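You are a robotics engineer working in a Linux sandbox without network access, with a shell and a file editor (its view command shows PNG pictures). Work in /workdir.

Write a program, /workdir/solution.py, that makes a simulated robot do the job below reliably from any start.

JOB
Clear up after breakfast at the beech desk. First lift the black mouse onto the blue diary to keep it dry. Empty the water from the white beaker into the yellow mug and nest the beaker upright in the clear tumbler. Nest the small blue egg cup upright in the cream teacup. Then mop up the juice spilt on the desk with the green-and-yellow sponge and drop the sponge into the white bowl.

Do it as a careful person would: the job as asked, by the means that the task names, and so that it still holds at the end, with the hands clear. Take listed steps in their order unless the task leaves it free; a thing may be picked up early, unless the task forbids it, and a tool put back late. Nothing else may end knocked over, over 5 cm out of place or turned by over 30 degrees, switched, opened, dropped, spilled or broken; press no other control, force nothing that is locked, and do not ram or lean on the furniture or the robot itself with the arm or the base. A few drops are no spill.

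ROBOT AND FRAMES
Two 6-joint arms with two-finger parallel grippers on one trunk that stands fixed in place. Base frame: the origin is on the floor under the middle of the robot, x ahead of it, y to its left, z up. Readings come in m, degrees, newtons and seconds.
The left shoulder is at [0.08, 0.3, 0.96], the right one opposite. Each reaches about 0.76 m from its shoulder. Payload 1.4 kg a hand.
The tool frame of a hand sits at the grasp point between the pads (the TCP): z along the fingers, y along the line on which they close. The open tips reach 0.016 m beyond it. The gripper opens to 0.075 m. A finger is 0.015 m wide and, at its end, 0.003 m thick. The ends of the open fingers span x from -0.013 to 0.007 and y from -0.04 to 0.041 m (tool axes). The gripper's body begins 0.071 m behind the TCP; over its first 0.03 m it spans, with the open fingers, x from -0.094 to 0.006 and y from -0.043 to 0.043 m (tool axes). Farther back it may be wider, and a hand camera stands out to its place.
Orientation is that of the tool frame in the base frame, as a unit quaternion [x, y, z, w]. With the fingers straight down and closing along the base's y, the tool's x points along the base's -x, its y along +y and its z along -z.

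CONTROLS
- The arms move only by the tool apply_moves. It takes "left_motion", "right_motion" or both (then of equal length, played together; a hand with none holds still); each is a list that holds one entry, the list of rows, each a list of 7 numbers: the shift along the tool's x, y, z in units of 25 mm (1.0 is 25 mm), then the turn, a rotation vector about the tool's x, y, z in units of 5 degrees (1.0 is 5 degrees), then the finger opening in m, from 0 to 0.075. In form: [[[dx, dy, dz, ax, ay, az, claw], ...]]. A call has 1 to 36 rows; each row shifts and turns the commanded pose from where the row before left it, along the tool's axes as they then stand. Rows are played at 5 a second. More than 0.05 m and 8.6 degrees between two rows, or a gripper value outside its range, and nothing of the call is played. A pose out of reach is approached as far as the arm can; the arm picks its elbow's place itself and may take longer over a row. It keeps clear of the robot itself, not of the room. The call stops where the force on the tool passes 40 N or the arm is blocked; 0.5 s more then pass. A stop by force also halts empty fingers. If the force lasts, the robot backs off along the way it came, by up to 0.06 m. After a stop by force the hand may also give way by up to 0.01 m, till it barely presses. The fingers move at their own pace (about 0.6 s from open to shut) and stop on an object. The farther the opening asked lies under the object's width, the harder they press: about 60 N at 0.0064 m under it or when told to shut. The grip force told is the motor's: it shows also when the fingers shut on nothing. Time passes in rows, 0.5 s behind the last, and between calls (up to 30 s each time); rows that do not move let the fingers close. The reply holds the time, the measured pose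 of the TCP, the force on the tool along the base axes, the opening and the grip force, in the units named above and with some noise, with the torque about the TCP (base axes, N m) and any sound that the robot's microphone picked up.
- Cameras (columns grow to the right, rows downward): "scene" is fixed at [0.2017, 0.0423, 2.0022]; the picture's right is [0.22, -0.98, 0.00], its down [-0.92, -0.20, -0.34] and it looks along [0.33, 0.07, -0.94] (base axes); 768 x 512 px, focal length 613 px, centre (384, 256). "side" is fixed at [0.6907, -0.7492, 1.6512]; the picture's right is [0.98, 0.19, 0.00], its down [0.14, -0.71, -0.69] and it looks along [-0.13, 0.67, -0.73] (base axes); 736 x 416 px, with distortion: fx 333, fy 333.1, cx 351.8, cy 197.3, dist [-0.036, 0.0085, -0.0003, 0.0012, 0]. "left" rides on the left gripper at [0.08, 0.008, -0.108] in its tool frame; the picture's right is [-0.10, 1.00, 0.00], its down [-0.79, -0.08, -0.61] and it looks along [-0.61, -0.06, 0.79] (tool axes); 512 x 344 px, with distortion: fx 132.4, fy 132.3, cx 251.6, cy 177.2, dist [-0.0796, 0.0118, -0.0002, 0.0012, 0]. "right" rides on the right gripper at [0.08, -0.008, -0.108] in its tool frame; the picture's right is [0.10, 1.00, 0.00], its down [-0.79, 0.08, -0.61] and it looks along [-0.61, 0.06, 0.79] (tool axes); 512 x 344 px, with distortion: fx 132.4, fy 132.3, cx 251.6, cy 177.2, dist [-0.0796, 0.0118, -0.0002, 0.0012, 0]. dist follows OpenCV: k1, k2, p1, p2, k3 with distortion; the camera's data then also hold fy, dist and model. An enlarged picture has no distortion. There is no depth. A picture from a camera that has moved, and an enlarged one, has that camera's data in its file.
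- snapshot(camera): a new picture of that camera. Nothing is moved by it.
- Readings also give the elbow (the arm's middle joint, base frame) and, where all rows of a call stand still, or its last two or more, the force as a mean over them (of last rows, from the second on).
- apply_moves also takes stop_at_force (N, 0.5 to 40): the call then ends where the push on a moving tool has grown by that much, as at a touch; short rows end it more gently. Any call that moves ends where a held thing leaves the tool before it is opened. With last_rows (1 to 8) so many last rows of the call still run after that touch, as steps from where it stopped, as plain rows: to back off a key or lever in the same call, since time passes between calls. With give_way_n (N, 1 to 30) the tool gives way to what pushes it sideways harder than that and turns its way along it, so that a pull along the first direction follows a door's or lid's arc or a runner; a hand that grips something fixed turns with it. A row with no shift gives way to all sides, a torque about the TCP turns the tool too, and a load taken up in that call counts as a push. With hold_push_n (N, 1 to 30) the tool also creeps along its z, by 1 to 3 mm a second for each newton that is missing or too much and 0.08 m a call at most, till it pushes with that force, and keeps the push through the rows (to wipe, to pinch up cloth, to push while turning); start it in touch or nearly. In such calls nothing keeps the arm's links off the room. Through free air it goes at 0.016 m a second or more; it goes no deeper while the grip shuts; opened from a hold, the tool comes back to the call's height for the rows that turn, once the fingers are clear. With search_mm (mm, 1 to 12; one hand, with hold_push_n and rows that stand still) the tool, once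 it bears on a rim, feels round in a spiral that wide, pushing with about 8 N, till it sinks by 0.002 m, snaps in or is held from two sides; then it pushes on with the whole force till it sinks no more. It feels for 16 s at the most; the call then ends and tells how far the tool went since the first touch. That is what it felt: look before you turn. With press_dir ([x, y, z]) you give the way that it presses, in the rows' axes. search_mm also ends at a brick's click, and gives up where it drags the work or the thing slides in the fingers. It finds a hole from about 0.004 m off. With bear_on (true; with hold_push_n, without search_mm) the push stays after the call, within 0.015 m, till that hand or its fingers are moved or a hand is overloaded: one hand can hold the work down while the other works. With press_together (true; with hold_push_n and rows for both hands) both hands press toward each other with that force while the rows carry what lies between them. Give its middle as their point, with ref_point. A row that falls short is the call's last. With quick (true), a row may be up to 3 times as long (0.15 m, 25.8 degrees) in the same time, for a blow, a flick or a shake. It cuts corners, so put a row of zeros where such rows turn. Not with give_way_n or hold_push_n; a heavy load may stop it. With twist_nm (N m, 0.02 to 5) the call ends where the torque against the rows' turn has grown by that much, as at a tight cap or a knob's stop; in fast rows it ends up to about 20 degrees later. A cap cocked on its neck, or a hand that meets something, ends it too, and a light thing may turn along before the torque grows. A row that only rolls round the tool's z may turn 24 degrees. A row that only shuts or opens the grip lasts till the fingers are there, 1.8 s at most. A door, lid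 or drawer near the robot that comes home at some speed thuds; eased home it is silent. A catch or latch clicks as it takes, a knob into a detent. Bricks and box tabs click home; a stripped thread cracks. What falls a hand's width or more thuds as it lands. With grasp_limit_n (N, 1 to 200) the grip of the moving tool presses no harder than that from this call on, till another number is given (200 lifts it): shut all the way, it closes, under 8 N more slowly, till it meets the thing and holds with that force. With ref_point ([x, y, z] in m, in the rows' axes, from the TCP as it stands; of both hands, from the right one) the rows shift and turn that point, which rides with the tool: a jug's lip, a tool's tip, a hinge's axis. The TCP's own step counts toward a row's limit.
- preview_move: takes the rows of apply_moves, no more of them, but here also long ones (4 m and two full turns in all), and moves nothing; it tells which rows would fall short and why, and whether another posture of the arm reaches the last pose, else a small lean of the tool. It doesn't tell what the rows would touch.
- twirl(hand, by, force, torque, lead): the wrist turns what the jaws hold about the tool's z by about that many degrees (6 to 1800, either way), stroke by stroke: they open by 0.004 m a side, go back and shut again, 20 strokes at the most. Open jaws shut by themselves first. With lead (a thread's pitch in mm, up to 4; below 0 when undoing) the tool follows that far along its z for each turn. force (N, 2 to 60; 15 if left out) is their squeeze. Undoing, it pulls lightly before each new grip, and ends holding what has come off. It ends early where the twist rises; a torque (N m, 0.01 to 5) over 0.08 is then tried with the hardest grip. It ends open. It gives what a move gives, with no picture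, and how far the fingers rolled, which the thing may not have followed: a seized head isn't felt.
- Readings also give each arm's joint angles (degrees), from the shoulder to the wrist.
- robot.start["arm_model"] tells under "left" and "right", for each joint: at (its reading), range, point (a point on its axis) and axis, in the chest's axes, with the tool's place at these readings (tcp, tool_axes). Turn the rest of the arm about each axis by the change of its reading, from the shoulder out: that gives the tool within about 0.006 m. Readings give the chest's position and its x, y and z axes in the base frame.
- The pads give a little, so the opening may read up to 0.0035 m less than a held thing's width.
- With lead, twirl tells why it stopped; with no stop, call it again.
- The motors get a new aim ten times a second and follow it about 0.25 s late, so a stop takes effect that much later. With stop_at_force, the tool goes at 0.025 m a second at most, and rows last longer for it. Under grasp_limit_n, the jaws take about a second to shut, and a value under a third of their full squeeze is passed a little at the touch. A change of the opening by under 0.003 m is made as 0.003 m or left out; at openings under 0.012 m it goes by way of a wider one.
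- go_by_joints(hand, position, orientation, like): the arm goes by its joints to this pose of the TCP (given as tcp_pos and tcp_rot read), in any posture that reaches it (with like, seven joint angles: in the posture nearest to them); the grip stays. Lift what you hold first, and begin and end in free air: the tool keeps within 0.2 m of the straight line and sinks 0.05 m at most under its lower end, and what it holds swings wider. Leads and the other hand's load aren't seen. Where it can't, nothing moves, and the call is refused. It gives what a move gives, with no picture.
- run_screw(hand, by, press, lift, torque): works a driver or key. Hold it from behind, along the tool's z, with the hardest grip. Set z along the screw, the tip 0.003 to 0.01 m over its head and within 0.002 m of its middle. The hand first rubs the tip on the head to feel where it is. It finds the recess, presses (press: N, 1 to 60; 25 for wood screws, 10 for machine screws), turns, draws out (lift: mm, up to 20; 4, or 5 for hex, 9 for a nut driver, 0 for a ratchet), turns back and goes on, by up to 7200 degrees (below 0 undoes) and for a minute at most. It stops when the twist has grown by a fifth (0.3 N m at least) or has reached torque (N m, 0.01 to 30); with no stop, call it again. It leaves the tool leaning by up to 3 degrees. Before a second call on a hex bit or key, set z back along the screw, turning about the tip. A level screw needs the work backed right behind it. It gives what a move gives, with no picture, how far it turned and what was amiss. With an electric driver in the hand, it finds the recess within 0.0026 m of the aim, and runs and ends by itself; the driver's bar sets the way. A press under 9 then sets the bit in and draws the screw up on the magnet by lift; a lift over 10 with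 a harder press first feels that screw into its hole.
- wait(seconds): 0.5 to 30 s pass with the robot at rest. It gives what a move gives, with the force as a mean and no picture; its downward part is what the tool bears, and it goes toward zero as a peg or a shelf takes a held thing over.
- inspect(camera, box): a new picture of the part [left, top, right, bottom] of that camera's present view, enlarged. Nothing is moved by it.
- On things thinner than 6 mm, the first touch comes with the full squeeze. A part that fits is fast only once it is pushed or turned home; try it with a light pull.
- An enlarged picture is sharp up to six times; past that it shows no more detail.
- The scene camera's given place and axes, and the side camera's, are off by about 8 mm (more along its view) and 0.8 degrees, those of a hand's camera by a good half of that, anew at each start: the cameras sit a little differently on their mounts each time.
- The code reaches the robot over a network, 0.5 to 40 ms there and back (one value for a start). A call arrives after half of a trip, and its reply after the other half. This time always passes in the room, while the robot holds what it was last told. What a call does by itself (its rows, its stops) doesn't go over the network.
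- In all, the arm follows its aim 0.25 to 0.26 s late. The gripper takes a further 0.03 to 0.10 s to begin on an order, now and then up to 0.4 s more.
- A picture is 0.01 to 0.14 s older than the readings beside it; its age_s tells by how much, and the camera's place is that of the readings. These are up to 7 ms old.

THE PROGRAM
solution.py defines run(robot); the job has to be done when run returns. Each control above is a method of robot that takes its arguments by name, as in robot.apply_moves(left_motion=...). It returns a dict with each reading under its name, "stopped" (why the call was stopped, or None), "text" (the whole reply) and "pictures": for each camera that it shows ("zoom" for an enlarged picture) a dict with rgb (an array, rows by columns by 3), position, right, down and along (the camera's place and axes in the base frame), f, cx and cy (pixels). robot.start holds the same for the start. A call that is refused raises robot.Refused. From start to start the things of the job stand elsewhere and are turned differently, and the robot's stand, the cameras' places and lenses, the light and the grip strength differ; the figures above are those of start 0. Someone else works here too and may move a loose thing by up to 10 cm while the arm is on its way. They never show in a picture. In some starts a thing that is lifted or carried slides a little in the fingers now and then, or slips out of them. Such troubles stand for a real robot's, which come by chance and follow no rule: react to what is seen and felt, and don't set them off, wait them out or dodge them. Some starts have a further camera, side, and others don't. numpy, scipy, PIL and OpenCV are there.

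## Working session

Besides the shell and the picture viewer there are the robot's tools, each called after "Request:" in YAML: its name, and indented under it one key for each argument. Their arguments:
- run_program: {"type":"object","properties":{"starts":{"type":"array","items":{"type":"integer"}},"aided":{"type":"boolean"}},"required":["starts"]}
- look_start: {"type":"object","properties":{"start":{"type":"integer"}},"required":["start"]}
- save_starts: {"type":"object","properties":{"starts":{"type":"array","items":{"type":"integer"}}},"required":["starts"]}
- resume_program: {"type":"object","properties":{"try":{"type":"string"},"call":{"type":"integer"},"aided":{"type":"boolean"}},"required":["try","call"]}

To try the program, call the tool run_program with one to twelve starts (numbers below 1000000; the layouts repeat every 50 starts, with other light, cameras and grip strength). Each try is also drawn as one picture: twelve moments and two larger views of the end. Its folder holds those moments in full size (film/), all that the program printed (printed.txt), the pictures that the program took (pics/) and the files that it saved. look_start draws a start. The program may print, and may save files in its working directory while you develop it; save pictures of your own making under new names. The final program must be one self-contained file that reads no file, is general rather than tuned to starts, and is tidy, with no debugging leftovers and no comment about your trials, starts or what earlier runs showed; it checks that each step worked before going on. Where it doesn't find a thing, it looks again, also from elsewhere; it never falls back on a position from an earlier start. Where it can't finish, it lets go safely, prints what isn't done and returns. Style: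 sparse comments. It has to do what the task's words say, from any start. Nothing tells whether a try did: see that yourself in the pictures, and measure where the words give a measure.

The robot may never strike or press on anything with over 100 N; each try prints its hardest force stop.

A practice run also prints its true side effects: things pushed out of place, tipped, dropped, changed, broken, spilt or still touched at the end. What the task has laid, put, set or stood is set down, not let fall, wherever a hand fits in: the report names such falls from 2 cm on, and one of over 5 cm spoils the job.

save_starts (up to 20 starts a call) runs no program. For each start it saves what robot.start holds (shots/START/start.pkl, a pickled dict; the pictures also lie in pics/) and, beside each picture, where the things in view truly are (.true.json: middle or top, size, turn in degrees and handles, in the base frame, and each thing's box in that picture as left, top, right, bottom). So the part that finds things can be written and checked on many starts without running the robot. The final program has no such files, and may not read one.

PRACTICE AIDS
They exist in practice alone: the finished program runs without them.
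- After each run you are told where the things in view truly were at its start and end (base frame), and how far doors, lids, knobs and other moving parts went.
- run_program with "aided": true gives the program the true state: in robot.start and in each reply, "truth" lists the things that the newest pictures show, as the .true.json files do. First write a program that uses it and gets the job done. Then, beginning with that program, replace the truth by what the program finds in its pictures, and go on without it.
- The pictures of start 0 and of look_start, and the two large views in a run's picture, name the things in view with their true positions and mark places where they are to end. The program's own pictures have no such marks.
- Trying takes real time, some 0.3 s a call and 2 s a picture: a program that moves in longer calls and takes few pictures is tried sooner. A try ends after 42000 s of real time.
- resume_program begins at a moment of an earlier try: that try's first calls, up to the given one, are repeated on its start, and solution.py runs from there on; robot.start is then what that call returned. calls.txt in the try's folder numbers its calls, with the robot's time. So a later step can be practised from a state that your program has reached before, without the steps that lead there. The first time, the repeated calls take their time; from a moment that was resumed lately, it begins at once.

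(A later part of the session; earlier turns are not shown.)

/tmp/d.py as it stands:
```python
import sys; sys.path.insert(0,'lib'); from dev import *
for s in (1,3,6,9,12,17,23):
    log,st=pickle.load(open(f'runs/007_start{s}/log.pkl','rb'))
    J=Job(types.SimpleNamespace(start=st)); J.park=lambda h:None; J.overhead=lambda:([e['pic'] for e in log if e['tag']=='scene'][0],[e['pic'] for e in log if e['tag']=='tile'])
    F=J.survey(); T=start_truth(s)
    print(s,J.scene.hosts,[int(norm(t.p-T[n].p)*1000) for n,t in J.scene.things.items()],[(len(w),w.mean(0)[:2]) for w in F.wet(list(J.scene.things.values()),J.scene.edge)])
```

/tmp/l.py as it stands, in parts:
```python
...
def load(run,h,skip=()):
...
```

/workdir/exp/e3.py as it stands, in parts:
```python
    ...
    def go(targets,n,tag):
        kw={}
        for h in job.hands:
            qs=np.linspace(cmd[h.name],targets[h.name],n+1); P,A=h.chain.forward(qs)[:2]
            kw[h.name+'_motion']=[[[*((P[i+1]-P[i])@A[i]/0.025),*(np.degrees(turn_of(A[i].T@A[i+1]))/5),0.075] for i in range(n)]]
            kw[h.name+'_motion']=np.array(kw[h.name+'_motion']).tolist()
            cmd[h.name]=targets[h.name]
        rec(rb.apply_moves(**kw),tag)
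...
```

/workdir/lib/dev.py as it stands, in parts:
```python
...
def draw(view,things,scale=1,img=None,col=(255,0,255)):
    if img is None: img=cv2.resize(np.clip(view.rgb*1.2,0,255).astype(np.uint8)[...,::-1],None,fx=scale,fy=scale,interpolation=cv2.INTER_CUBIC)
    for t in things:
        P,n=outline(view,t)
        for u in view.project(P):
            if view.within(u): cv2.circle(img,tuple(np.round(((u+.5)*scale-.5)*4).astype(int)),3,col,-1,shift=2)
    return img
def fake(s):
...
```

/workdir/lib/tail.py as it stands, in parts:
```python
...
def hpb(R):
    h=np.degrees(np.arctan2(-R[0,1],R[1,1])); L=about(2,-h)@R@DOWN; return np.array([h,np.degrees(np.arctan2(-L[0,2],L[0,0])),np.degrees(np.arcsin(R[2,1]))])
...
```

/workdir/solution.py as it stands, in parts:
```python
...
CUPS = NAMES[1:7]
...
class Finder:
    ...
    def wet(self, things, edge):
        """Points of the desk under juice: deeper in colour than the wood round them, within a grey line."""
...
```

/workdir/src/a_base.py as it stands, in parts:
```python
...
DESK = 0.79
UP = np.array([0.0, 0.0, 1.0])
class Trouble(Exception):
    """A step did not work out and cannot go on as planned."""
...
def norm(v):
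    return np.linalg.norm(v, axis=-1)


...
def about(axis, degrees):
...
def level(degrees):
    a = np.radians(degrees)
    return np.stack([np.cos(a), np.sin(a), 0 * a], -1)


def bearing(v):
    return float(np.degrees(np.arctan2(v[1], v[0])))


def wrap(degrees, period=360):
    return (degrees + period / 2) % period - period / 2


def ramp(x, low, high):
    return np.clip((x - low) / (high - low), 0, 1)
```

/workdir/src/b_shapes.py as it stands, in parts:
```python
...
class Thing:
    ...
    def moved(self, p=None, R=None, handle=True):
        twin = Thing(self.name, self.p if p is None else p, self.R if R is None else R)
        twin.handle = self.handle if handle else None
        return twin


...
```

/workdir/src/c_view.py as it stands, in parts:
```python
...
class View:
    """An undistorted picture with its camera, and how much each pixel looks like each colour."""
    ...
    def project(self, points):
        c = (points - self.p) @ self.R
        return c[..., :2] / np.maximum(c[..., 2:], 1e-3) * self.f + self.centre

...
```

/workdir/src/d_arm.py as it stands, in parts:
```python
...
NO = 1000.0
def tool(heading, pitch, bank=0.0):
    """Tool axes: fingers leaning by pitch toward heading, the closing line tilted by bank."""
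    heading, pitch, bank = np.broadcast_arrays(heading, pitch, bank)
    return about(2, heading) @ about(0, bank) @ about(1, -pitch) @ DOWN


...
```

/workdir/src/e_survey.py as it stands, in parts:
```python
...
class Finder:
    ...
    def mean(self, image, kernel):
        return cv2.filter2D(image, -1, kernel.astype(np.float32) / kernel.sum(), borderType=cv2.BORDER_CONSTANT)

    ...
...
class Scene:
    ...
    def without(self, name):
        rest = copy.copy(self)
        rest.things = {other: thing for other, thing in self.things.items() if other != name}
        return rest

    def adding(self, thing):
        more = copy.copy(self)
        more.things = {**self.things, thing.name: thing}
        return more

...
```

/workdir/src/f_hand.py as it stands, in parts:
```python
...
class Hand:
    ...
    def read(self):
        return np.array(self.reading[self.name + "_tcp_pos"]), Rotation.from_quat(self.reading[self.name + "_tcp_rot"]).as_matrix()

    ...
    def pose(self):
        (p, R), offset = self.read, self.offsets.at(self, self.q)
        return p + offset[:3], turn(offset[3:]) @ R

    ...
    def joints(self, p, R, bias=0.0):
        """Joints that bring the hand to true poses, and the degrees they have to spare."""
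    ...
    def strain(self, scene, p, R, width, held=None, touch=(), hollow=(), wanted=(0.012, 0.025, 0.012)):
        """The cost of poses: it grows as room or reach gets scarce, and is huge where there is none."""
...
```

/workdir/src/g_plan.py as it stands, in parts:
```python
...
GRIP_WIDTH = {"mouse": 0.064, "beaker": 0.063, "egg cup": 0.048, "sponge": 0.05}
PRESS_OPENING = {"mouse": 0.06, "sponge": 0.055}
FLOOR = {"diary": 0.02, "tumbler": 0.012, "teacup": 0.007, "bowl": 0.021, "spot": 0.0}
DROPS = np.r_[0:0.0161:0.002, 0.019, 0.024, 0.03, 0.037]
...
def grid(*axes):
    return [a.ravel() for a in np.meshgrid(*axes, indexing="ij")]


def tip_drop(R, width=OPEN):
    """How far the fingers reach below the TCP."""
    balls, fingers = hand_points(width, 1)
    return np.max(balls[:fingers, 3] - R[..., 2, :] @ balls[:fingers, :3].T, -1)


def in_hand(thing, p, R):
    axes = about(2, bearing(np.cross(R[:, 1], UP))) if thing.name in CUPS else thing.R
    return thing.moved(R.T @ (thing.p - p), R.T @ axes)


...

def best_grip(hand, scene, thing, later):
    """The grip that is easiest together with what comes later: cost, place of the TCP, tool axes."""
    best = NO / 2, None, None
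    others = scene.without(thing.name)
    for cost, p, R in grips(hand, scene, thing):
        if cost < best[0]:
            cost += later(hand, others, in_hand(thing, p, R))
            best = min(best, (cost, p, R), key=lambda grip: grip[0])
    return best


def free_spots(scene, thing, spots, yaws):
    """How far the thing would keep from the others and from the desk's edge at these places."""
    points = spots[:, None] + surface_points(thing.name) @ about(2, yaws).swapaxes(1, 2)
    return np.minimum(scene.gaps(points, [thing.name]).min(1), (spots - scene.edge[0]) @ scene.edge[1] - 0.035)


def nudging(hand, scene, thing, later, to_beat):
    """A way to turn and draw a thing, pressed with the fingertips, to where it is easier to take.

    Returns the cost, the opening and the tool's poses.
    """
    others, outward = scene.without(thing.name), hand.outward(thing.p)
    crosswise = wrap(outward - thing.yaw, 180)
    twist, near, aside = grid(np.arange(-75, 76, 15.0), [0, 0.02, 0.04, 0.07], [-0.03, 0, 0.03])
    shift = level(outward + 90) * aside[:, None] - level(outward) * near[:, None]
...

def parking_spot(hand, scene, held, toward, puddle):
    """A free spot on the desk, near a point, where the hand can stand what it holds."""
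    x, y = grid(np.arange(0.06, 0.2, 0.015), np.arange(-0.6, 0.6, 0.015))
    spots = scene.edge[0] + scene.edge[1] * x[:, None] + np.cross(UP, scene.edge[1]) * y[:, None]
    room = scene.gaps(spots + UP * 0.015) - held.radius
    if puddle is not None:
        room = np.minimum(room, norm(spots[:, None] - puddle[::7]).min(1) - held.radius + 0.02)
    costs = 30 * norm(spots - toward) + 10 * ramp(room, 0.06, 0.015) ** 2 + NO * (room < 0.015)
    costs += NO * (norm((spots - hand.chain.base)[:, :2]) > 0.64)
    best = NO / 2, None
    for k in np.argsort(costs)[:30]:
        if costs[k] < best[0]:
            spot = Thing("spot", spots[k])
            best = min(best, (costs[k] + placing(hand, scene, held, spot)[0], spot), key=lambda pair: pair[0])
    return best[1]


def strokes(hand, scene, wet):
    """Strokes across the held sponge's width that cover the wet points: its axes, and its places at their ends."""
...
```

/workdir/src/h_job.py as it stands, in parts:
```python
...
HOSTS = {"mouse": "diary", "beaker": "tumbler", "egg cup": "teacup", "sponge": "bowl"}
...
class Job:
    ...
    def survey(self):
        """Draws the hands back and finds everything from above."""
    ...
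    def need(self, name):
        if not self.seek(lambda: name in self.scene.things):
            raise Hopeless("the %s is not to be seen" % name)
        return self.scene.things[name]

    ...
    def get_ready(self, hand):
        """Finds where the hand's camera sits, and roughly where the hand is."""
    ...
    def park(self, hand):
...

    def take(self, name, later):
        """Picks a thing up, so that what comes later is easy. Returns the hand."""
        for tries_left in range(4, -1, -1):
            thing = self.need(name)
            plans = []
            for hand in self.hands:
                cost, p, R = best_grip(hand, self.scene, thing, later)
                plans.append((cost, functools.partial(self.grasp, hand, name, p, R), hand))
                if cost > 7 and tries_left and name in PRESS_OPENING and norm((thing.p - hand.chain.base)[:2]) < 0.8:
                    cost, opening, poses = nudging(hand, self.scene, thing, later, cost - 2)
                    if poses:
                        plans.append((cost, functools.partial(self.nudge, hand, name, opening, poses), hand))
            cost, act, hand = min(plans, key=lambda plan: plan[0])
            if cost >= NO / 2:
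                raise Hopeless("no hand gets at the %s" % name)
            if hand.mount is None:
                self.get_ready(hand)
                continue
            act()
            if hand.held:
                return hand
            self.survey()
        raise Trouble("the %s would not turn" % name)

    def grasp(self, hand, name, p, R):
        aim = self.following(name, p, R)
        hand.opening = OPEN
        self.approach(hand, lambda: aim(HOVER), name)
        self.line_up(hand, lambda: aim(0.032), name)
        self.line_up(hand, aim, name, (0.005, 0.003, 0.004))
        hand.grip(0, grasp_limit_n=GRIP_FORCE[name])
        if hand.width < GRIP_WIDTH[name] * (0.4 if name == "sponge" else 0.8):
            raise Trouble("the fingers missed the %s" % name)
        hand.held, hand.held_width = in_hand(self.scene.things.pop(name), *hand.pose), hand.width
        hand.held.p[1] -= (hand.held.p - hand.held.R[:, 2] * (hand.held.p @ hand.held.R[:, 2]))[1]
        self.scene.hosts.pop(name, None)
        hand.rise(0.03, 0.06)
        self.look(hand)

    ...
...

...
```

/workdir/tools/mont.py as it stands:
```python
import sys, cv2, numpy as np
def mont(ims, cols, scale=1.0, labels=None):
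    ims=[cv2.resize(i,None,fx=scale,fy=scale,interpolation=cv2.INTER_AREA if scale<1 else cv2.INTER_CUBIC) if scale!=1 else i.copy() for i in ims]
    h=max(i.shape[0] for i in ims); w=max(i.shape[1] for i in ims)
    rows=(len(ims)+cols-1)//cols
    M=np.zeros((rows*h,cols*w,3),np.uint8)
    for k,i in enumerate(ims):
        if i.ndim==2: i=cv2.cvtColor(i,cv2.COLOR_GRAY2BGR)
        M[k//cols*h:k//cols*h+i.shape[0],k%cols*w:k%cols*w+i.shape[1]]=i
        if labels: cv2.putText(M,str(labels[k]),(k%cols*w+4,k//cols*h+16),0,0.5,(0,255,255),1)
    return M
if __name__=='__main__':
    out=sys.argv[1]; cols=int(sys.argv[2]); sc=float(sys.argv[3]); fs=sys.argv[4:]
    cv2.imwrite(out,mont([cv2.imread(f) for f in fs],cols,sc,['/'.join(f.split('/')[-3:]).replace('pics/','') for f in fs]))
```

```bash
        """Stands the held thing on or in a host and lets go."""
        cost, over, _, _ = placing(hand, self.scene, hand.held, host)
        if cost > NO / 2:
            raise Trouble("the %s is out of reach" % host.name)
        self.approach(hand, self.following(host.name, *over), host.name)
        host = self.scene.things.get(host.name, host)
        cost, over, there, short = placing(hand, self.scene, hand.held, host, hand.pose[1])
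        if cost > NO / 2:
            raise Trouble("the hand does not fit by the %s" % host.name)
        seat = self.following(host.name, *hand.carried_at(there))

        def aim(lift):
            return hand_pose(hand.held, *seat(lift))

        clear, snug = over[0][2] - there[0][2], host.name in ("teacup", "tumbler")
        within = (0.003, 0.003, 0.005) if snug else (0.006, 0.006, 0.006)
        self.line_up(hand, lambda: aim(clear - 0.008), host.name, within)
        if snug and clear > 0.045:
            self.line_up(hand, lambda: aim(0.02), host.name, within, load=False)
        hand.move(aim(0 if short else -0.003), speed=0.05, pressing=True)
        thing, hand.held = hand.carried(), None
        self.scene.things[thing.name] = thing
        hand.grip(hand.width + 0.011 if snug else OPEN)
        hand.rise(0.06, 0.08)
        hand.opening = OPEN

    def set_aside(self, hand, toward):
        spot = parking_spot(hand, self.scene, hand.held, toward * [1, 1, 0] + UP * DESK, self.puddle)
        if spot is None:
            raise Trouble("there is no room to put the %s down" % hand.held.name)
        self.put(hand, spot)

    def pour(self, hand, plan):
        def poses():
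            return list(zip(*pour_poses(hand.held, self.scene.things["mug"], *plan)))

        self.approach(hand, lambda: poses()[0], "mug")
        self.line_up(hand, lambda: poses()[0], "mug", (0.005, 0.005, 0.007))
        try:
            hand.move(poses()[1], speed=0.1)
            self.look(hand, "mug")
            hand.move(*poses()[2:], speed=0.075)
            for _ in range(3):
                self.robot.wait(seconds=1.5)
                self.look(hand, check=False)
                self.poured = hand.carried().R[2, 2] < np.cos(np.radians(TILTS[-1] - 7))
                if self.poured:
                    break
                hand.move(poses()[-1], speed=0.06)
        finally:
            tilt = np.degrees(np.arccos(hand.carried().R[2, 2]))
            hand.move(*poses()[:max(np.sum(TILTS < tilt - 5), 1)][::-1], speed=0.2)
        if not self.poured:
            raise Trouble("the beaker did not tip far enough")

    def wipe(self, hand, R, first, last):
        def at(place, height):
            return hand_pose(hand.held, place + UP * height, R)

        self.approach(hand, lambda: at(first, 0.025), None)
        beyond = 0.005 * unit(last - first)
        hand.move(at(first, -0.008), speed=0.04, pressing=True)
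        hand.move(at(last + beyond, -0.008), speed=0.04, pressing=True)
        hand.move(at(first - beyond, -0.008), speed=0.04, pressing=True)
        hand.rise(0.03, 0.06)

    def still_wet(self):
        return self.puddle is None or self.wet is None or len(self.wet) > 0

    def mop(self, hand):
        while self.still_wet() and self.rounds < 4:
            R, ends = strokes(hand, self.scene, self.wet)
            for first, last in ends:
                self.wipe(hand, R, first, last)
            self.wet, self.rounds = None, self.rounds + 1
            self.survey()

    # -- the steps

    def effort(self, hand, scene, held):
        """The cost of what is still to be done with a held thing; it is high if the other hand has to take over."""
        cost = min(placing(hand, scene, held, scene.things[HOSTS[held.name]])[0], RELAY)
        if held.name == "beaker" and not self.poured:
            cost += min(pouring(hand, scene, held, scene.things["mug"])[0], 2 * RELAY)
        return cost

    def advance(self, name):
        """Takes a thing, uses it and puts it in its place, as far as one hand can."""
        self.need(HOSTS[name])
        to_pour = name == "beaker" and not self.poured
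        if to_pour:
            self.need("mug")
        if name == "sponge":
            self.seek(lambda: self.puddle is not None)
        hand = next((hand for hand in self.hands if hand.held), None) or self.take(name, self.effort)
        if to_pour:
            cost, plan = pouring(hand, self.scene, hand.held, self.need("mug"))
            if cost > NO / 2:
                return self.set_aside(hand, self.need("mug").p * [1, 0, 1])
            self.pour(hand, plan)
        if name == "sponge" and self.puddle is not None:
            self.mop(hand)
        host = self.need(HOSTS[name])
        if placing(hand, self.scene, hand.held, host)[0] > NO / 2:
            return self.set_aside(hand, host.p * [1, 0, 1])
        return self.put(hand, host)

    def recover(self):
        """After a trouble: empty fingers open, and a low hand rises."""
        for hand in self.hands:
            if hand.held and hand.width < 0.55 * hand.held_width:
                hand.held = None
            with contextlib.suppress(Trouble):
                if hand.held is None and hand.width < 0.07:
                    hand.grip(OPEN if hand.opening < 0.01 else hand.opening)
                if hand.pose[0][2] < DESK + 0.1:
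                    hand.rise(0.045, 0.06)
                hand.opening = hand.opening if hand.held else OPEN

    def step(self, name):
        """Goes on till the overhead picture shows the thing in its place. Returns what is amiss, if anything."""
        amiss, self.doubts, fresh = "it did not stay there", [], self.scene.view is not None
        for _ in range(8):
            try:
                if not fresh:
                    self.survey()
                fresh = False
                if not any(hand.held for hand in self.hands):
                    self.need(name)
                    if self.scene.hosts.get(name) == HOSTS[name]:
                        return None
                self.advance(name)
            except (Trouble, self.robot.Refused) as trouble:
                amiss = str(trouble)
                self.recover()
                if isinstance(trouble, Hopeless):
                    break
        self.let_go()
        return amiss

    def let_go(self):
        """Sets down whatever is still held, and draws the hands back."""
        for hand in self.hands:
            for _ in range(3):
                try:
                    if hand.held:
                        self.set_aside(hand, hand.pose[0])
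                    self.survey()
                    break
                except (Trouble, self.robot.Refused):
                    self.recover()

    def run(self):
        reasons = {name: self.step(name) for name in HOSTS}
        undone = ["the %s is not on or in the %s (%s)" % (name, host, reasons[name] or "it is not seen there at the end")
                  for name, host in HOSTS.items() if self.scene.hosts.get(name) != host]
        undone += ["the beaker is not emptied"] * (not self.poured) + ["the juice is not all mopped up"] * self.still_wet()
        print("Not done: " + "; ".join(undone) if undone else "All done.")


def run(robot):
    Job(robot).run()
E
python3 - <<'E'
def rep(path,old,new):
    s=open(path).read(); assert s.count(old)==1,(path,old,s.count(old)); open(path,'w').write(s.replace(old,new))
rep('/workdir/src/a_base.py','import copy\nimport functools\n','import contextlib\nimport copy\nimport functools\nimport itertools\n')
rep('/workdir/src/a_base.py','''as planned."""
''','''as planned."""


class Hopeless(Trouble):
    """A step that is not worth another try."""
''')
e='/workdir/src/e_survey.py'
s=open(e).read(); a=s.index('def plan_view'); b=s.index('def peaks')
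s=s[:a]+'''def flattened(view, lift=0.0, pixel=0.001):
    """A view redrawn as if its camera looked straight down on the desk."""
    place = view.p + UP * lift
    f = (place[2] - DESK) / pixel
    size = tuple(np.round((AREA[0] - AREA[1])[1::-1] / pixel).astype(int))
    centre = (AREA[0] - place)[1::-1] / pixel
    rays = view.R.T @ np.array([[0, -1, centre[1]], [-1, 0, centre[0]], [0, 0, -f]])
    warp = np.array([[view.f, 0, view.centre[0]], [0, view.f, view.centre[1]], [0, 0, 1]]) @ rays
    shown = cv2.blur(np.pad(1 - view.hidden[3:-3, 3:-3], 3), (5, 5))
    rgb, shown = (cv2.warpPerspective(image, warp, size, flags=cv2.INTER_LINEAR | cv2.WARP_INVERSE_MAP)
                  for image in (view.raw, shown))
    ahead = rays[2, 0] * np.arange(size[0]) + rays[2, 1] * np.arange(size[1])[:, None] + rays[2, 2] > 0
    picture = dict(rgb=rgb, f=f, cx=centre[0] + 0.5, cy=centre[1] + 0.5, position=place,
                   right=[0, -1, 0], down=[-1, 0, 0], along=[0, 0, -1])
    return picture, (shown * ahead).astype(np.float32)


def plan_view(views, lift=0.0):
    """Views from one place joined into one that looks straight down; later ones lie on top of the first."""
    joined, shown = flattened(views[0], lift)
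    for view in views[1:]:
        picture, weight = flattened(view, lift)
        if weight.sum() > 100:
            rgb, weight = picture["rgb"], weight[..., None]
            gain = (joined["rgb"] * weight).sum((0, 1)) / (rgb * weight).sum((0, 1))
            joined["rgb"] += (np.minimum(rgb * gain, 255) - joined["rgb"]) * weight
    view = View(joined)
    view.hidden[shown < 0.5] = 1
    return view


'''+s[b:]
s=s.replace('''            down, right = np.nonzero((patch * bare)[::3, ::3])
            if len(down):
                patches.append((self.view.on_plane(3 * np.c_[right, down], DESK), deeper))
        return patches
''','''            if patch[::3, ::3].any():
                patches.append((self.desk_points(patch), deeper))
        return patches

    def desk_points(self, mask):
        down, right = np.nonzero(mask[::3, ::3])
        return self.view.on_plane(3 * np.c_[right, down], DESK)

    def puddle(self, patches, things):
        """The largest patch of deeper colour within reach, with what things may hide of it."""
        likely = [points for points, deeper in patches if deeper > 0.03 and 200 < len(points) < 2500 and points[:, 0].mean() < 0.75]
        if not likely:
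            return None
        middle = max(likely, key=len).mean(0)
        points = np.concatenate([points for points, _ in patches if norm(points.mean(0) - middle) < 0.06])
        middle, radius = cv2.minEnclosingCircle(points[:, :2].astype(np.float32))
        hidden = self.desk_points(self.covered(things, 6))
        hidden = hidden[norm(hidden[:, :2] - middle) < radius]
        for thing in things:
            hidden = hidden[gap(thing, hidden) > 0.008]
        mask = np.zeros_like(self.view.hidden)
        paint(self.view, mask, np.r_[points, hidden])
        return self.desk_points(mask)
''')
open(e,'w').write(s)
rep('/workdir/src/c_view.py','''        self.rgb = cv2.GaussianBlur(picture["rgb"].astype(np.float32), (0, 0), 0.7)
''','''        self.raw = picture["rgb"].astype(np.float32)
        self.rgb = cv2.GaussianBlur(self.raw, (0, 0), 0.7)
''')
rep('/workdir/src/c_view.py','''        self.like = colours(self.rgb)
''','''
    @functools.cached_property
    def like(self):
        return colours(self.rgb)
''')
h='/workdir/src/h_job.py'
rep(h,'''        whole = self.robot.snapshot(camera="scene")["pictures"]["scene"]
        view, tiles = View(whole), []
''','''        """The overhead camera's whole view, and enlarged ones of the desk."""
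        view, tiles = View(self.robot.snapshot(camera="scene")["pictures"]["scene"]), []
''')
rep(h,'tiles.append(self.zoom("scene", np.r_[corner, corner + view.size * 0.35]))\n        return whole, tiles','tiles.append(View(self.zoom("scene", np.r_[corner, corner + view.size * 0.35])))\n        return [view, *tiles]')
rep(h,'pictures = self.overhead()','views = self.overhead()')
rep(h,'plan_view(*pictures))','plan_view(views))')
rep(h,'plan_view(*pictures, self.lift)','plan_view(views, self.lift)')
rep(h,'Finder(flattened(self.look(hand, check=False)))','Finder(plan_view([self.look(hand, check=False)]))')
rep('/workdir/lib/dev.py',"plan_view(st['pictures']['scene'],[])","plan_view([View(st['pictures']['scene'])])")
t='/workdir/lib/tail.py'
rep(t,'def _lb(job,hand,focus=None):','def _lb(job,hand,focus=None,*a,**k):')
rep(t,'def _la(job,st,hand,focus=None):','def _la(job,st,hand,focus=None,*a,**k):')
rep(t,"'get_ready'): _wrap(Job,_n,lambda j,h,*a,_n=_n,**k:log('==',_n,h.name,a[0] if a and isinstance(a[0],str) else ''))","'set_aside','wipe'): _wrap(Job,_n,lambda j,h,*a,_n=_n,**k:log('==',_n,h.name,a[0] if a and isinstance(a[0],str) else getattr(a[0],'name','') if a else ''))")
rep(t,"    im=_draw(sc.view,list(sc.things.values())); ","    im=_draw(sc.view,list(sc.things.values()))\n    if job.wet is not None:\n        for u in sc.view.project(job.wet): im[int(round(u[1])),int(round(u[0]))]=(255,255,0)\n    ")
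rep(t,"sc.hosts,'missing'","list(sc.hosts),'wet',None if job.wet is None else len(job.wet),'missing'")
E
cat > tools/plan_all.py <<'E'
import sys; sys.path.insert(0,'/workdir/lib'); from dev import *
import time
for s in map(int,sys.argv[1:]):
    sc,L,Rr=fake(s); T=sc.things; line=''; t0=time.time()
    job=Job.__new__(Job); job.poured=False
    for n,host in HOSTS.items():
        res=[]
        for H in (L,Rr):
            c,p,R=best_grip(H,sc,T[n],job.effort); txt='%s %4.1f'%(H.name[0],c)+(' p%2.0f'%hpb(R)[1] if p is not None else '')
            if c>7 and n in PRESS_OPENING and norm((T[n].p-H.chain.base)[:2])<0.8:
                c2,o,ps=nudging(H,sc,T[n],job.effort,c-2)
                if ps: txt+='>%4.1f tw%3.0f d%2.0f'%(c2,wrap(hpb(ps[-1][1])[0]-hpb(ps[0][1])[0]),norm(ps[-1][0]-ps[0][0])*1000); c=c2
            res.append((c,txt))
        line+=' | %s %s'%(n[:3],min(res)[1])
        T[n]=T[n].moved(T[host].p+UP*FLOOR[host],T[host].R)
    print(s,line,'%.0fs'%(time.time()-t0),flush=True)
E
nproc; export OMP_NUM_THREADS=1; seq 0 39 | xargs -P $(nproc) -n 5 python3 tools/plan_all.py | sort -n
```

```text
2
0  | mou r  7.7 p40 | bea l  5.2 p55 | egg r  0.3 p40 | spo l 500.0> 3.1 tw 30 d68 4s
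1  | mou r 500.0> 7.0 tw 45 d 6 | bea l  5.3 p65 | egg r  1.0 p50 | spo l 500.0>27.3 tw-60 d53 3s
2  | mou r 500.0>16.5 tw-45 d23 | bea l  5.3 p60 | egg r  0.3 p40 | spo l 500.0>10.1 tw-30 d68 3s
3  | mou r  0.2 p30 | bea r  5.3 p65 | egg r  0.0 p30 | spo l  0.3 p40 3s
4  | mou r  0.3 p35 | bea l  6.2 p60 | egg r  0.1 p35 | spo l  9.7 p55 3s
5  | mou r  0.3 p35 | bea l  5.2 p55 | egg r  0.1 p35 | spo l  0.2 p35 3s
6  | mou r  1.2 p30 | bea r  6.9 p70 | egg r  0.0 p30 | spo l 500.0> 2.5 tw 30 d69 3s
7  | mou r  0.8 p35 | bea l  5.6 p55 | egg r  0.3 p40 | spo l 500.0>18.9 tw 30 d33 3s
8  | mou r  1.7 p30 | bea l  5.3 p55 | egg r  0.6 p45 | spo l  0.8 p45 3s
9  | mou r  9.2 p30> 2.2 tw-60 d19 | bea r  5.3 p55 | egg r  0.0 p30 | spo l  0.5 p40 4s
10  | mou r 500.0> 4.6 tw 30 d37 | bea l 14.2 p65 | egg r  0.0 p30 | spo l  9.2 p50> 5.4 tw-15 d75 1s
11  | mou r 500.0> 2.7 tw 60 d 6 | bea r  5.6 p55 | egg r  0.0 p30 | spo l  8.8 p25> 1.3 tw-15 d39 6s
12  | mou r  1.1 p30 | bea l  6.3 p60 | egg r  0.2 p35 | spo l  0.9 p40 3s
13  | mou r  3.2 p25 | bea l  5.3 p65 | egg r  0.3 p40 | spo l 11.0 p-5> 2.0 tw-45 d68 3s
14  | mou r  5.5 p40 | bea l  5.2 p55 | egg r  0.2 p35 | spo l 500.0> 4.6 tw-45 d75 3s
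15  | mou l 500.0 | bea l  5.8 p70 | egg r  0.1 p35 | spo l 17.8 p55> 2.6 tw-15 d76 2s
16  | mou r  1.3 p25 | bea l  5.2 p65 | egg r  0.1 p35 | spo l  0.7 p45 3s
17  | mou r  0.8 p40 | bea l  8.0 p70 | egg r  0.0 p30 | spo l 13.1 p50> 4.4 tw-30 d51 2s
18  | mou r  4.4 p30 | bea l  5.3 p65 | egg r  0.0 p30 | spo l 18.5 p55> 4.3 tw 30 d68 4s
19  | mou r  0.8 p25 | bea l  5.8 p65 | egg r  0.1 p35 | spo l  1.8 p45 3s
20  | mou r  0.7 p25 | bea l  5.2 p55 | egg r  0.0 p30 | spo l 51.2 p20> 1.7 tw-45 d50 4s
21  | mou r  0.6 p25 | bea l  5.4 p55 | egg r  0.0 p30 | spo l  0.3 p40 2s
22  | mou r 10.5 p35> 6.2 tw-30 d 5 | bea l  5.7 p60 | egg r  0.1 p35 | spo l  2.3 p50 3s
23  | mou r 500.0>22.3 tw-45 d75 | bea l  5.7 p70 | egg r  0.0 p30 | spo l 500.0>14.7 tw-60 d79 3s
24  | mou r  0.1 p30 | bea l  5.5 p70 | egg r  0.1 p35 | spo l  0.9 p45 2s
25  | mou r  1.1 p25 | bea l  5.2 p65 | egg r  0.0 p30 | spo l  0.6 p35 4s
26  | mou r  7.5 p45> 3.7 tw 45 d35 | bea l  5.3 p55 | egg r  0.0 p30 | spo l 500.0> 2.3 tw 30 d68 6s
27  | mou r  1.6 p25 | bea l  5.3 p55 | egg r  0.3 p40 | spo l  1.2 p45 4s
28  | mou r  2.5 p25 | bea l  5.3 p55 | egg r  0.0 p30 | spo l  3.6 p45 4s
29  | mou r  0.1 p30 | bea l  5.3 p55 | egg r  0.6 p45 | spo l  0.7 p45 3s
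30  | mou r  4.9 p30 | bea r  5.3 p60 | egg r  0.0 p30 | spo l 16.1 p55> 4.8 tw-45 d53 4s
31  | mou r 500.0> 4.9 tw 15 d50 | bea l  7.4 p65 | egg r  0.6 p45 | spo l 500.0> 1.7 tw-30 d38 2s
32  | mou r  0.6 p25 | bea l  5.2 p55 | egg r  0.0 p30 | spo l  2.6 p45 3s
33  | mou r  0.6 p30 | bea l  5.3 p55 | egg r  0.1 p35 | spo l  0.3 p40 2s
34  | mou r  0.9 p40 | bea l  5.4 p65 | egg r  0.3 p40 | spo l  2.4 p50 2s
35  | mou r 500.0> 1.5 tw 45 d38 | bea l  5.5 p55 | egg r  0.3 p40 | spo l  2.1 p50 3s
36  | mou r  0.1 p30 | bea l  5.8 p60 | egg r  0.0 p30 | spo l  0.7 p45 3s
37  | mou r 500.0> 2.5 tw 45 d37 | bea r  8.3 p70 | egg r  0.0 p30 | spo l 500.0> 3.2 tw 30 d74 4s
38  | mou r  0.1 p30 | bea l  5.4 p55 | egg r  0.4 p40 | spo l  1.3 p45 4s
39  | mou r 500.0> 2.5 tw-45 d68 | bea r  6.3 p60 | egg r  0.0 p30 | spo l 500.0> 3.0 tw 45 d67 3s
```

```bash
cd /workdir && export OMP_NUM_THREADS=1 && cat > /tmp/v.py <<'E'
import sys; sys.path.insert(0,'/workdir/lib'); from dev import *
ims=[]
for s in map(int,sys.argv[1:]):
    sc,L,Rr=fake(s); im=draw(sc.view,sc.things.values())
    im[(sc.clutter>0.0005)&(sc.clutter<0.002)]=(0,255,0)
    for H in (L,Rr):
        for r in (0.6,0.65,0.7): cv2.circle(im,tuple(np.round(sc.view.project(H.chain.base+UP*DESK)).astype(int)),int(r*1000),(255,255,0),1)
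    im=im[60:480,150:1500]; cv2.putText(im,str(s),(5,30),0,1,(0,255,255),2); ims.append(im)
    print(s,{n:(np.round(t.p[:2]*1000).astype(int).tolist(),round(wrap(t.yaw,180))) for n,t in sc.things.items() if n in('mouse','sponge','egg cup')})
cv2.imwrite('/workdir/view/a.png',cv2.resize(np.vstack([np.hstack(ims[i:i+2]) for i in range(0,len(ims),2)]),None,fx=.68,fy=.68,interpolation=cv2.INTER_AREA))
E
python3 /tmp/v.py 15 1 7 23 2 4
```

```text
15 {'mouse': ([690, -360], 0), 'egg cup': ([562, -363], 40), 'sponge': ([697, 220], 46)}
1 {'mouse': ([686, -252], -79), 'egg cup': ([597, -241], -22), 'sponge': ([720, 327], 89)}
7 {'mouse': ([640, -260], 0), 'egg cup': ([646, -177], 38), 'sponge': ([658, 264], -89)}
23 {'mouse': ([708, -189], -86), 'egg cup': ([559, -236], 21), 'sponge': ([765, 346], -86)}
2 {'mouse': ([706, -203], -84), 'egg cup': ([659, -311], 21), 'sponge': ([750, 293], 73)}
4 {'mouse': ([652, -368], 19), 'egg cup': ([536, -359], 74), 'sponge': ([748, 241], -12)}
```

View /workdir/view/a.png

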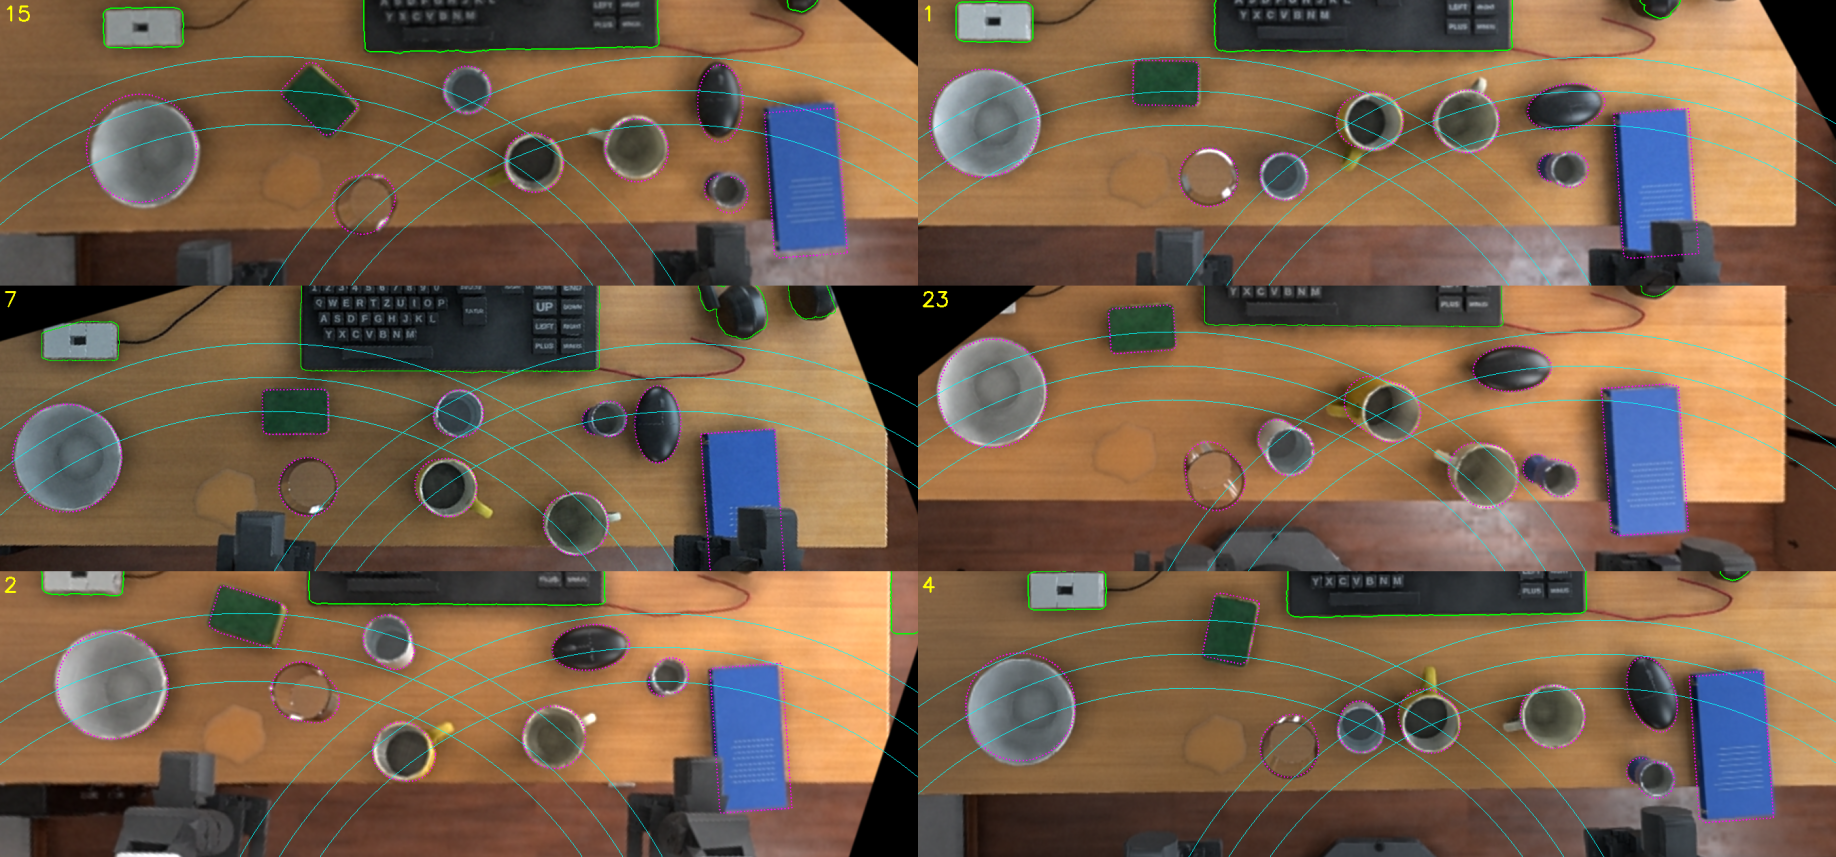

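```bash
cd /workdir && export OMP_NUM_THREADS=1 && cat > /tmp/ed.py <<'E'
def sub(path,a,b,new):
    path='/workdir/'+path; s=open(path).read(); i=s.index(a); j=s.index(b,i) if b else len(s); open(path,'w').write(s[:i]+new+s[j:])
def rep(path,old,new):
    path='/workdir/'+path; s=open(path).read(); assert s.count(old)==1,(path,old,s.count(old)); open(path,'w').write(s.replace(old,new))
E
cp /tmp/ed.py lib/ed.py; python3 - <<'E'
import sys; sys.path.insert(0,'/workdir/lib'); from ed import *
g='src/g_plan.py'
sub(g,'def nudging(','def parking_spot','''def presses(hand, scene, thing, opening):
    """Ways to set the fingertips on top of a thing: their costs, places of the TCP and tool axes."""
    pitch, skew = grid(np.arange(10, 71, 5.0), np.arange(-180, 180, 7.5))
    R = tool(thing.yaw + skew, pitch)
    toe = 0.015 * R[:, :, 2] + 0.003 * R[:, :, 0]
    top = thing.height - (0.004 if thing.name == "mouse" else 0)
    p = thing.p - toe * [1, 1, 0] + UP * (top + tip_drop(R))[:, None]
    sideways = opening / 2 * np.abs(np.cos(np.radians(skew)))
    cost = 2 * hand.strain(scene, p + UP * 0.03, R, opening, touch=[thing.name]) + ((pitch - 30) / 30) ** 2
    cost += 3 * ramp(sideways, 0.012, 0.02) ** 2 + NO * (sideways > 0.02)
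    return cost[cost < NO], p[cost < NO], R[cost < NO]


def nudging(hand, scene, thing, later, to_beat):
    """A way to turn and draw a thing, pressed with the fingertips, to where it is easier to take.

    Returns the cost, the opening and the tool's poses.
    """
    others, outward = scene.without(thing.name), hand.outward(thing.p)
    crosswise = wrap(outward - thing.yaw, 180)
    twist, near, aside = grid(np.arange(-75, 76, 15.0), [0, 0.02, 0.04, 0.07], np.arange(-0.06, 0.061, 0.03))
    shift = level(outward + 90) * aside[:, None] - level(outward) * near[:, None]
    steps = np.linspace(0, 1, 9)
    room = np.array([free_spots(scene, thing, thing.p + shift * t, thing.yaw + twist * t) for t in steps])
    cost = (twist / 60) ** 2 + norm(shift) / 0.05 + 8 * np.maximum(1 - room[1:].min(0) / 0.025, 0) ** 2
    cost[room[1:].min(0) < np.minimum(room[0], 0.012) - 0.002] = NO
    guess = cost + (wrap(crosswise - twist, 180) / 30) ** 2 + norm((thing.p + shift - hand.chain.base)[:, :2]) / 0.02
    options = [(opening, *presses(hand, scene, thing, opening)) for opening in (0.056, 0.03)]

    best = to_beat, None, None
    for k in np.argsort(guess)[:70]:
        turns, then = about(2, twist[k] * steps), None
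        for opening, start, p, R in options:
            total = cost[k] + start + (opening < 0.04) * (1 + (twist[k] / 20) ** 2)
            worth = total < best[0]
            if not worth.any():
                continue
            places = thing.p + shift[k] * steps[:, None] + np.einsum("sij,nj->nsi", turns, p[worth] - thing.p)
            axes = turns @ R[worth][:, None]
            total = total[worth] + hand.strain(others, places - UP * 0.006, axes, opening, wanted=(0.016, 0.035, 1)).max(1)
            i = np.argmin(total)
            if total[i] < best[0] and then is None:
                there = thing.moved(thing.p + shift[k], turns[-1] @ thing.R)
                then = best_grip(hand, others.adding(there), there, later, best[0] - cost[k])[0]
            if then is not None and total[i] + then < best[0]:
                best = total[i] + then, opening, list(zip(places[i], axes[i]))
    return best


def taking(hand, scene, thing, later, may_nudge=True):
    """The easier of a grip and a nudge: the cost, then the grip's pose or else the nudge's opening and poses."""
    cost, p, R = best_grip(hand, scene, thing, later)
    if may_nudge and cost > 7 and thing.name not in CUPS and norm((thing.p - hand.chain.base)[:2]) < 0.8:
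        easier, opening, poses = nudging(hand, scene, thing, later, cost - 1)
        if poses:
            return easier, None, (opening, poses)
    return cost, (p, R), None


''')
rep(g,'''def best_grip(hand, scene, thing, later):
    """The grip that is easiest together with what comes later: cost, place of the TCP, tool axes."""
    best = NO / 2, None, None
''','''def best_grip(hand, scene, thing, later, to_beat=NO / 2):
    """The grip that is easiest together with what comes later: cost, place of the TCP, tool axes."""
    best = to_beat, None, None
''')
rep(g,'PRESS_OPENING = {"mouse": 0.06, "sponge": 0.055}\n','')
rep(g,'def parking_spot(hand, scene, held, toward, puddle):\n    """A free spot on the desk, near a point, where the hand can stand what it holds."""','def parking_spot(hand, scene, held, toward, avoid):\n    """A free spot on the desk, near one point and clear of others, where the hand can stand what it holds."""')
rep(g,'''    if puddle is not None:
        room = np.minimum(room, norm(spots[:, None] - puddle[::7]).min(1) - held.radius + 0.02)
''','''    if len(avoid):
        room = np.minimum(room, norm(spots[:, None] - avoid).min(1) - held.radius)
''')
h='src/h_job.py'
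sub(h,'    def take(self','    def grasp(self','''    def easiest(self, scene, name, later, may_nudge=True):
        plans = [(*taking(hand, scene, scene.things[name], later, may_nudge), hand) for hand in self.hands]
        return min(plans, key=lambda plan: plan[0])

    def take(self, name, later):
        """Picks a thing up, so that what comes later is easy. Returns the hand."""
        for tries_left in range(4, -1, -1):
            self.need(name)
            cost, grip, nudge, hand = self.easiest(self.scene, name, later, tries_left > 0)
            if cost > 10 and self.make_way(name, later, cost):
                continue
            if cost >= NO / 2:
                raise Hopeless("no hand gets at the %s" % name)
            self.get_ready(hand)
            if grip:
                self.grasp(hand, name, *grip)
                return hand
            self.nudge(hand, name, *nudge)
            self.survey()
        raise Trouble("the %s stays awkward to take" % name)

    def make_way(self, name, later, cost):
        """Moves the egg cup aside if it stands where the hand has to go."""
        thing, cup = self.scene.things[name], self.scene.things.get("egg cup")
        if cup in (None, thing) or cup.name in self.scene.hosts or norm(cup.p - thing.p) > 0.22:
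            return False
        easier, _, _, hand = self.easiest(self.scene.without(cup.name), name, later)
        if easier > cost - 5 or self.easiest(self.scene, cup.name, lambda *_: 0)[0] > 7:
            return False
        ahead, aside = grid(np.arange(-0.2, 0.05, 0.02), [-0.03, 0, 0.03])
        lane = thing.p + np.c_[ahead, aside, 0 * ahead] @ about(2, hand.outward(thing.p)).T
        self.set_aside(self.take(cup.name, lambda *_: 0), cup.p, lane)
        self.survey()
        return True

''')
sub(h,'    def set_aside(self','        if spot is None','''    def set_aside(self, hand, toward, avoid=()):
        avoid = np.array([*avoid, *(() if self.puddle is None else self.puddle[::7])])
        spot = parking_spot(hand, self.scene, hand.held, toward * [1, 1, 0] + UP * DESK, avoid)
''')
rep(h,'''        hand = next((hand for hand in self.hands if hand.held), None) or self.take(name, self.effort)
''','''        hand = next((hand for hand in self.hands if hand.held), None) or self.take(name, self.effort)
        if hand.held.name != name:
            return self.set_aside(hand, hand.pose[0])
''')
E
cat > tools/plan_all.py <<'E'
import sys; sys.path.insert(0,'/workdir/lib'); from dev import *
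import time
for s in map(int,sys.argv[1:]):
    sc,L,Rr=fake(s); T=sc.things; line=''; t0=time.time()
    job=Job.__new__(Job); job.poured=False; job.hands=[L,Rr]
    for n,host in HOSTS.items():
        def desc(sc):
            c,g,nu,H=job.easiest(sc,n,job.effort); txt='%s %4.1f'%(H.name[0],c)
            if g and g[0] is not None: txt+=' p%2.0f'%hpb(g[1])[1]
            if nu: ps=nu[1]; txt+=' o%.0f p%.0f tw%3.0f d%2.0f'%(nu[0]*1000,hpb(ps[0][1])[1],wrap(hpb(ps[-1][1])[0]-hpb(ps[0][1])[0]),norm(ps[-1][0]-ps[0][0])*1000)
            return c,txt
        c,txt=desc(sc)
        if c>10 and n=='mouse': txt+=' [no egg: %s]'%desc(sc.without('egg cup'))[1]
        if c>6.5 or 'tw' in txt: line+=' | %s %s'%(n[:3],txt)
        T[n]=T[n].moved(T[host].p+UP*FLOOR[host],T[host].R)
    if line: print(s,line,'%.0fs'%(time.time()-t0),flush=True)
E
seq 0 39 | xargs -P 2 -n 5 python3 tools/plan_all.py | sort -n
```

```text
0  | mou r  2.2 o30 p40 tw  0 d36 | spo l  2.6 o56 p50 tw 45 d38 11s
1  | mou r  5.8 o56 p40 tw 45 d 6 | spo l  7.0 o56 p50 tw 45 d66 14s
2  | mou r 13.0 o56 p50 tw-45 d23 [no egg: r  3.9 o56 p45 tw-45 d87] | spo l  8.9 o56 p55 tw-45 d40 19s
4  | spo l  5.0 o30 p55 tw  0 d40 7s
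6  | bea r  6.9 p70 | spo l  2.4 o56 p45 tw 30 d69 8s
7  | spo l  6.8 o56 p35 tw 30 d60 15s
9  | mou r  1.3 o56 p30 tw-45 d 4 7s
10  | mou r  4.1 o56 p45 tw 30 d37 | bea l 14.2 p65 | spo l  3.6 o30 p50 tw  0 d70 6s
11  | mou r  2.1 o56 p35 tw-45 d35 | spo l  0.8 o56 p45 tw-30 d 4 7s
13  | spo l  1.2 o56 p30 tw-45 d20 5s
14  | spo l  3.5 o56 p50 tw-45 d76 6s
15  | mou r  4.9 o30 p45 tw 15 d19 | spo l  2.2 o56 p45 tw-30 d51 4s
17  | bea l  8.0 p70 | spo l  3.0 o56 p50 tw-30 d51 4s
18  | spo l  3.9 o56 p45 tw 45 d76 4s
20  | spo l  0.8 o56 p30 tw-30 d19 4s
22  | mou r  3.6 o30 p40 tw 15 d 2 3s
23  | mou r 14.1 o56 p55 tw-45 d88 [no egg: r  3.6 o56 p50 tw-45 d87] | spo l 14.0 o56 p60 tw-60 d79 10s
26  | mou r  2.4 o56 p35 tw 45 d35 | spo l  2.0 o56 p45 tw 45 d39 5s
30  | spo l  3.2 o56 p45 tw 45 d72 8s
31  | mou r  3.3 o30 p45 tw 15 d50 | bea l  7.4 p65 | spo l  1.6 o56 p45 tw-30 d38 4s
35  | mou r  1.0 o56 p35 tw 45 d 5 5s
37  | mou r  2.1 o56 p35 tw 45 d37 | bea r  8.3 p70 | spo l  2.3 o56 p45 tw 30 d74 4s
39  | mou r  2.3 o56 p40 tw-45 d69 | spo l  2.9 o56 p50 tw 45 d69 4s
```

```bash
cd /workdir && export OMP_NUM_THREADS=1 && python3 - <<'E'
import sys; sys.path.insert(0,'/workdir/lib'); from ed import *
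h='src/h_job.py'
rep(h,'''        for tries_left in range(4, -1, -1):
            self.need(name)
''','''        for hand in self.hands:
            if hand.mount is None:
                self.get_ready(hand)
                self.park(hand)
        for tries_left in range(4, -1, -1):
            self.need(name)
''')
rep(h,'''            self.get_ready(hand)
            if grip:''','''            if grip:''')
E
cat > /tmp/m.py <<'E'
import sys,time; sys.path.insert(0,'/workdir/lib')
from dev import *
ims=[]
for s in (1,3,6,9,12,17,23):
    log,st=pickle.load(open(f'runs/007_start{s}/log.pkl','rb'))
    J=Job(types.SimpleNamespace(start=st)); J.park=lambda h:None; J.overhead=lambda:[View(e['pic']) for e in log if e['tag'] in('scene','tile')]
    J.survey(); sc=J.scene; H=J.hands[0]; T=sc.things
    if s==1: print([ (p,round(float(H.joints(np.array([0.35,0.32,0.97]),tool(0,p))[1]))) for p in range(-20,80,10)])
    T['beaker']=T['beaker'].moved(T['tumbler'].p+UP*0.012)
    sp=T.pop('sponge'); R=tool(sp.yaw,45); H.held=in_hand(sp,sp.p+UP*0.028,R); H.reading=dict(st,left_width=0.037)
    t0=time.time(); R,ends=strokes(H,sc,J.wet); print(s,len(J.wet),'yaw',bearing(R[:,0]),len(ends),'%.1fs'%(time.time()-t0))
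    im=np.clip(sc.view.rgb*1.2,0,255).astype(np.uint8)[...,::-1].copy()
    for u in sc.view.project(J.wet): im[int(round(u[1])),int(round(u[0]))]=(255,255,0)
    for k,(a,b) in enumerate(ends):
        P=np.concatenate([e+np.array([[x,y,0] for x in(-.0465,.0465) for y in(-.02,.02)])@R.T for e in(a,b)])
        cv2.polylines(im,[cv2.convexHull(np.round(sc.view.project(P)).astype(np.int32))],True,[(0,0,255),(0,255,0),(255,0,0)][k])
    cv2.circle(im,tuple(np.round(sc.view.project(T['tumbler'].p)).astype(int)),36,(255,0,255))
    u=np.round(sc.view.project(J.wet.mean(0))).astype(int); ims.append(im[u[1]-130:u[1]+110,u[0]-170:u[0]+170])
ims.append(ims[0]*0)
cv2.imwrite('view/a.png',np.vstack([np.hstack(ims[:4]),np.hstack(ims[4:])]))
E
python3 /tmp/m.py
```

```text
[(-20, -8), (-10, 3), (0, 13), (10, 24), (20, 35), (30, 45), (40, 44), (50, 34), (60, 24), (70, 14)]
1 829 yaw -59.99999999999999 3 1.9s
3 820 yaw 0.0 3 2.0sTraceback (most recent call last):
  File "/tmp/m.py", line 11, in <module>
    t0=time.time(); R,ends=strokes(H,sc,J.wet); print(s,len(J.wet),'yaw',bearing(R[:,0]),len(ends),'%.1fs'%(time.time()-t0))
                                                                                 ~^^^^^
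TypeError: 'NoneType' object is not subscriptable
```

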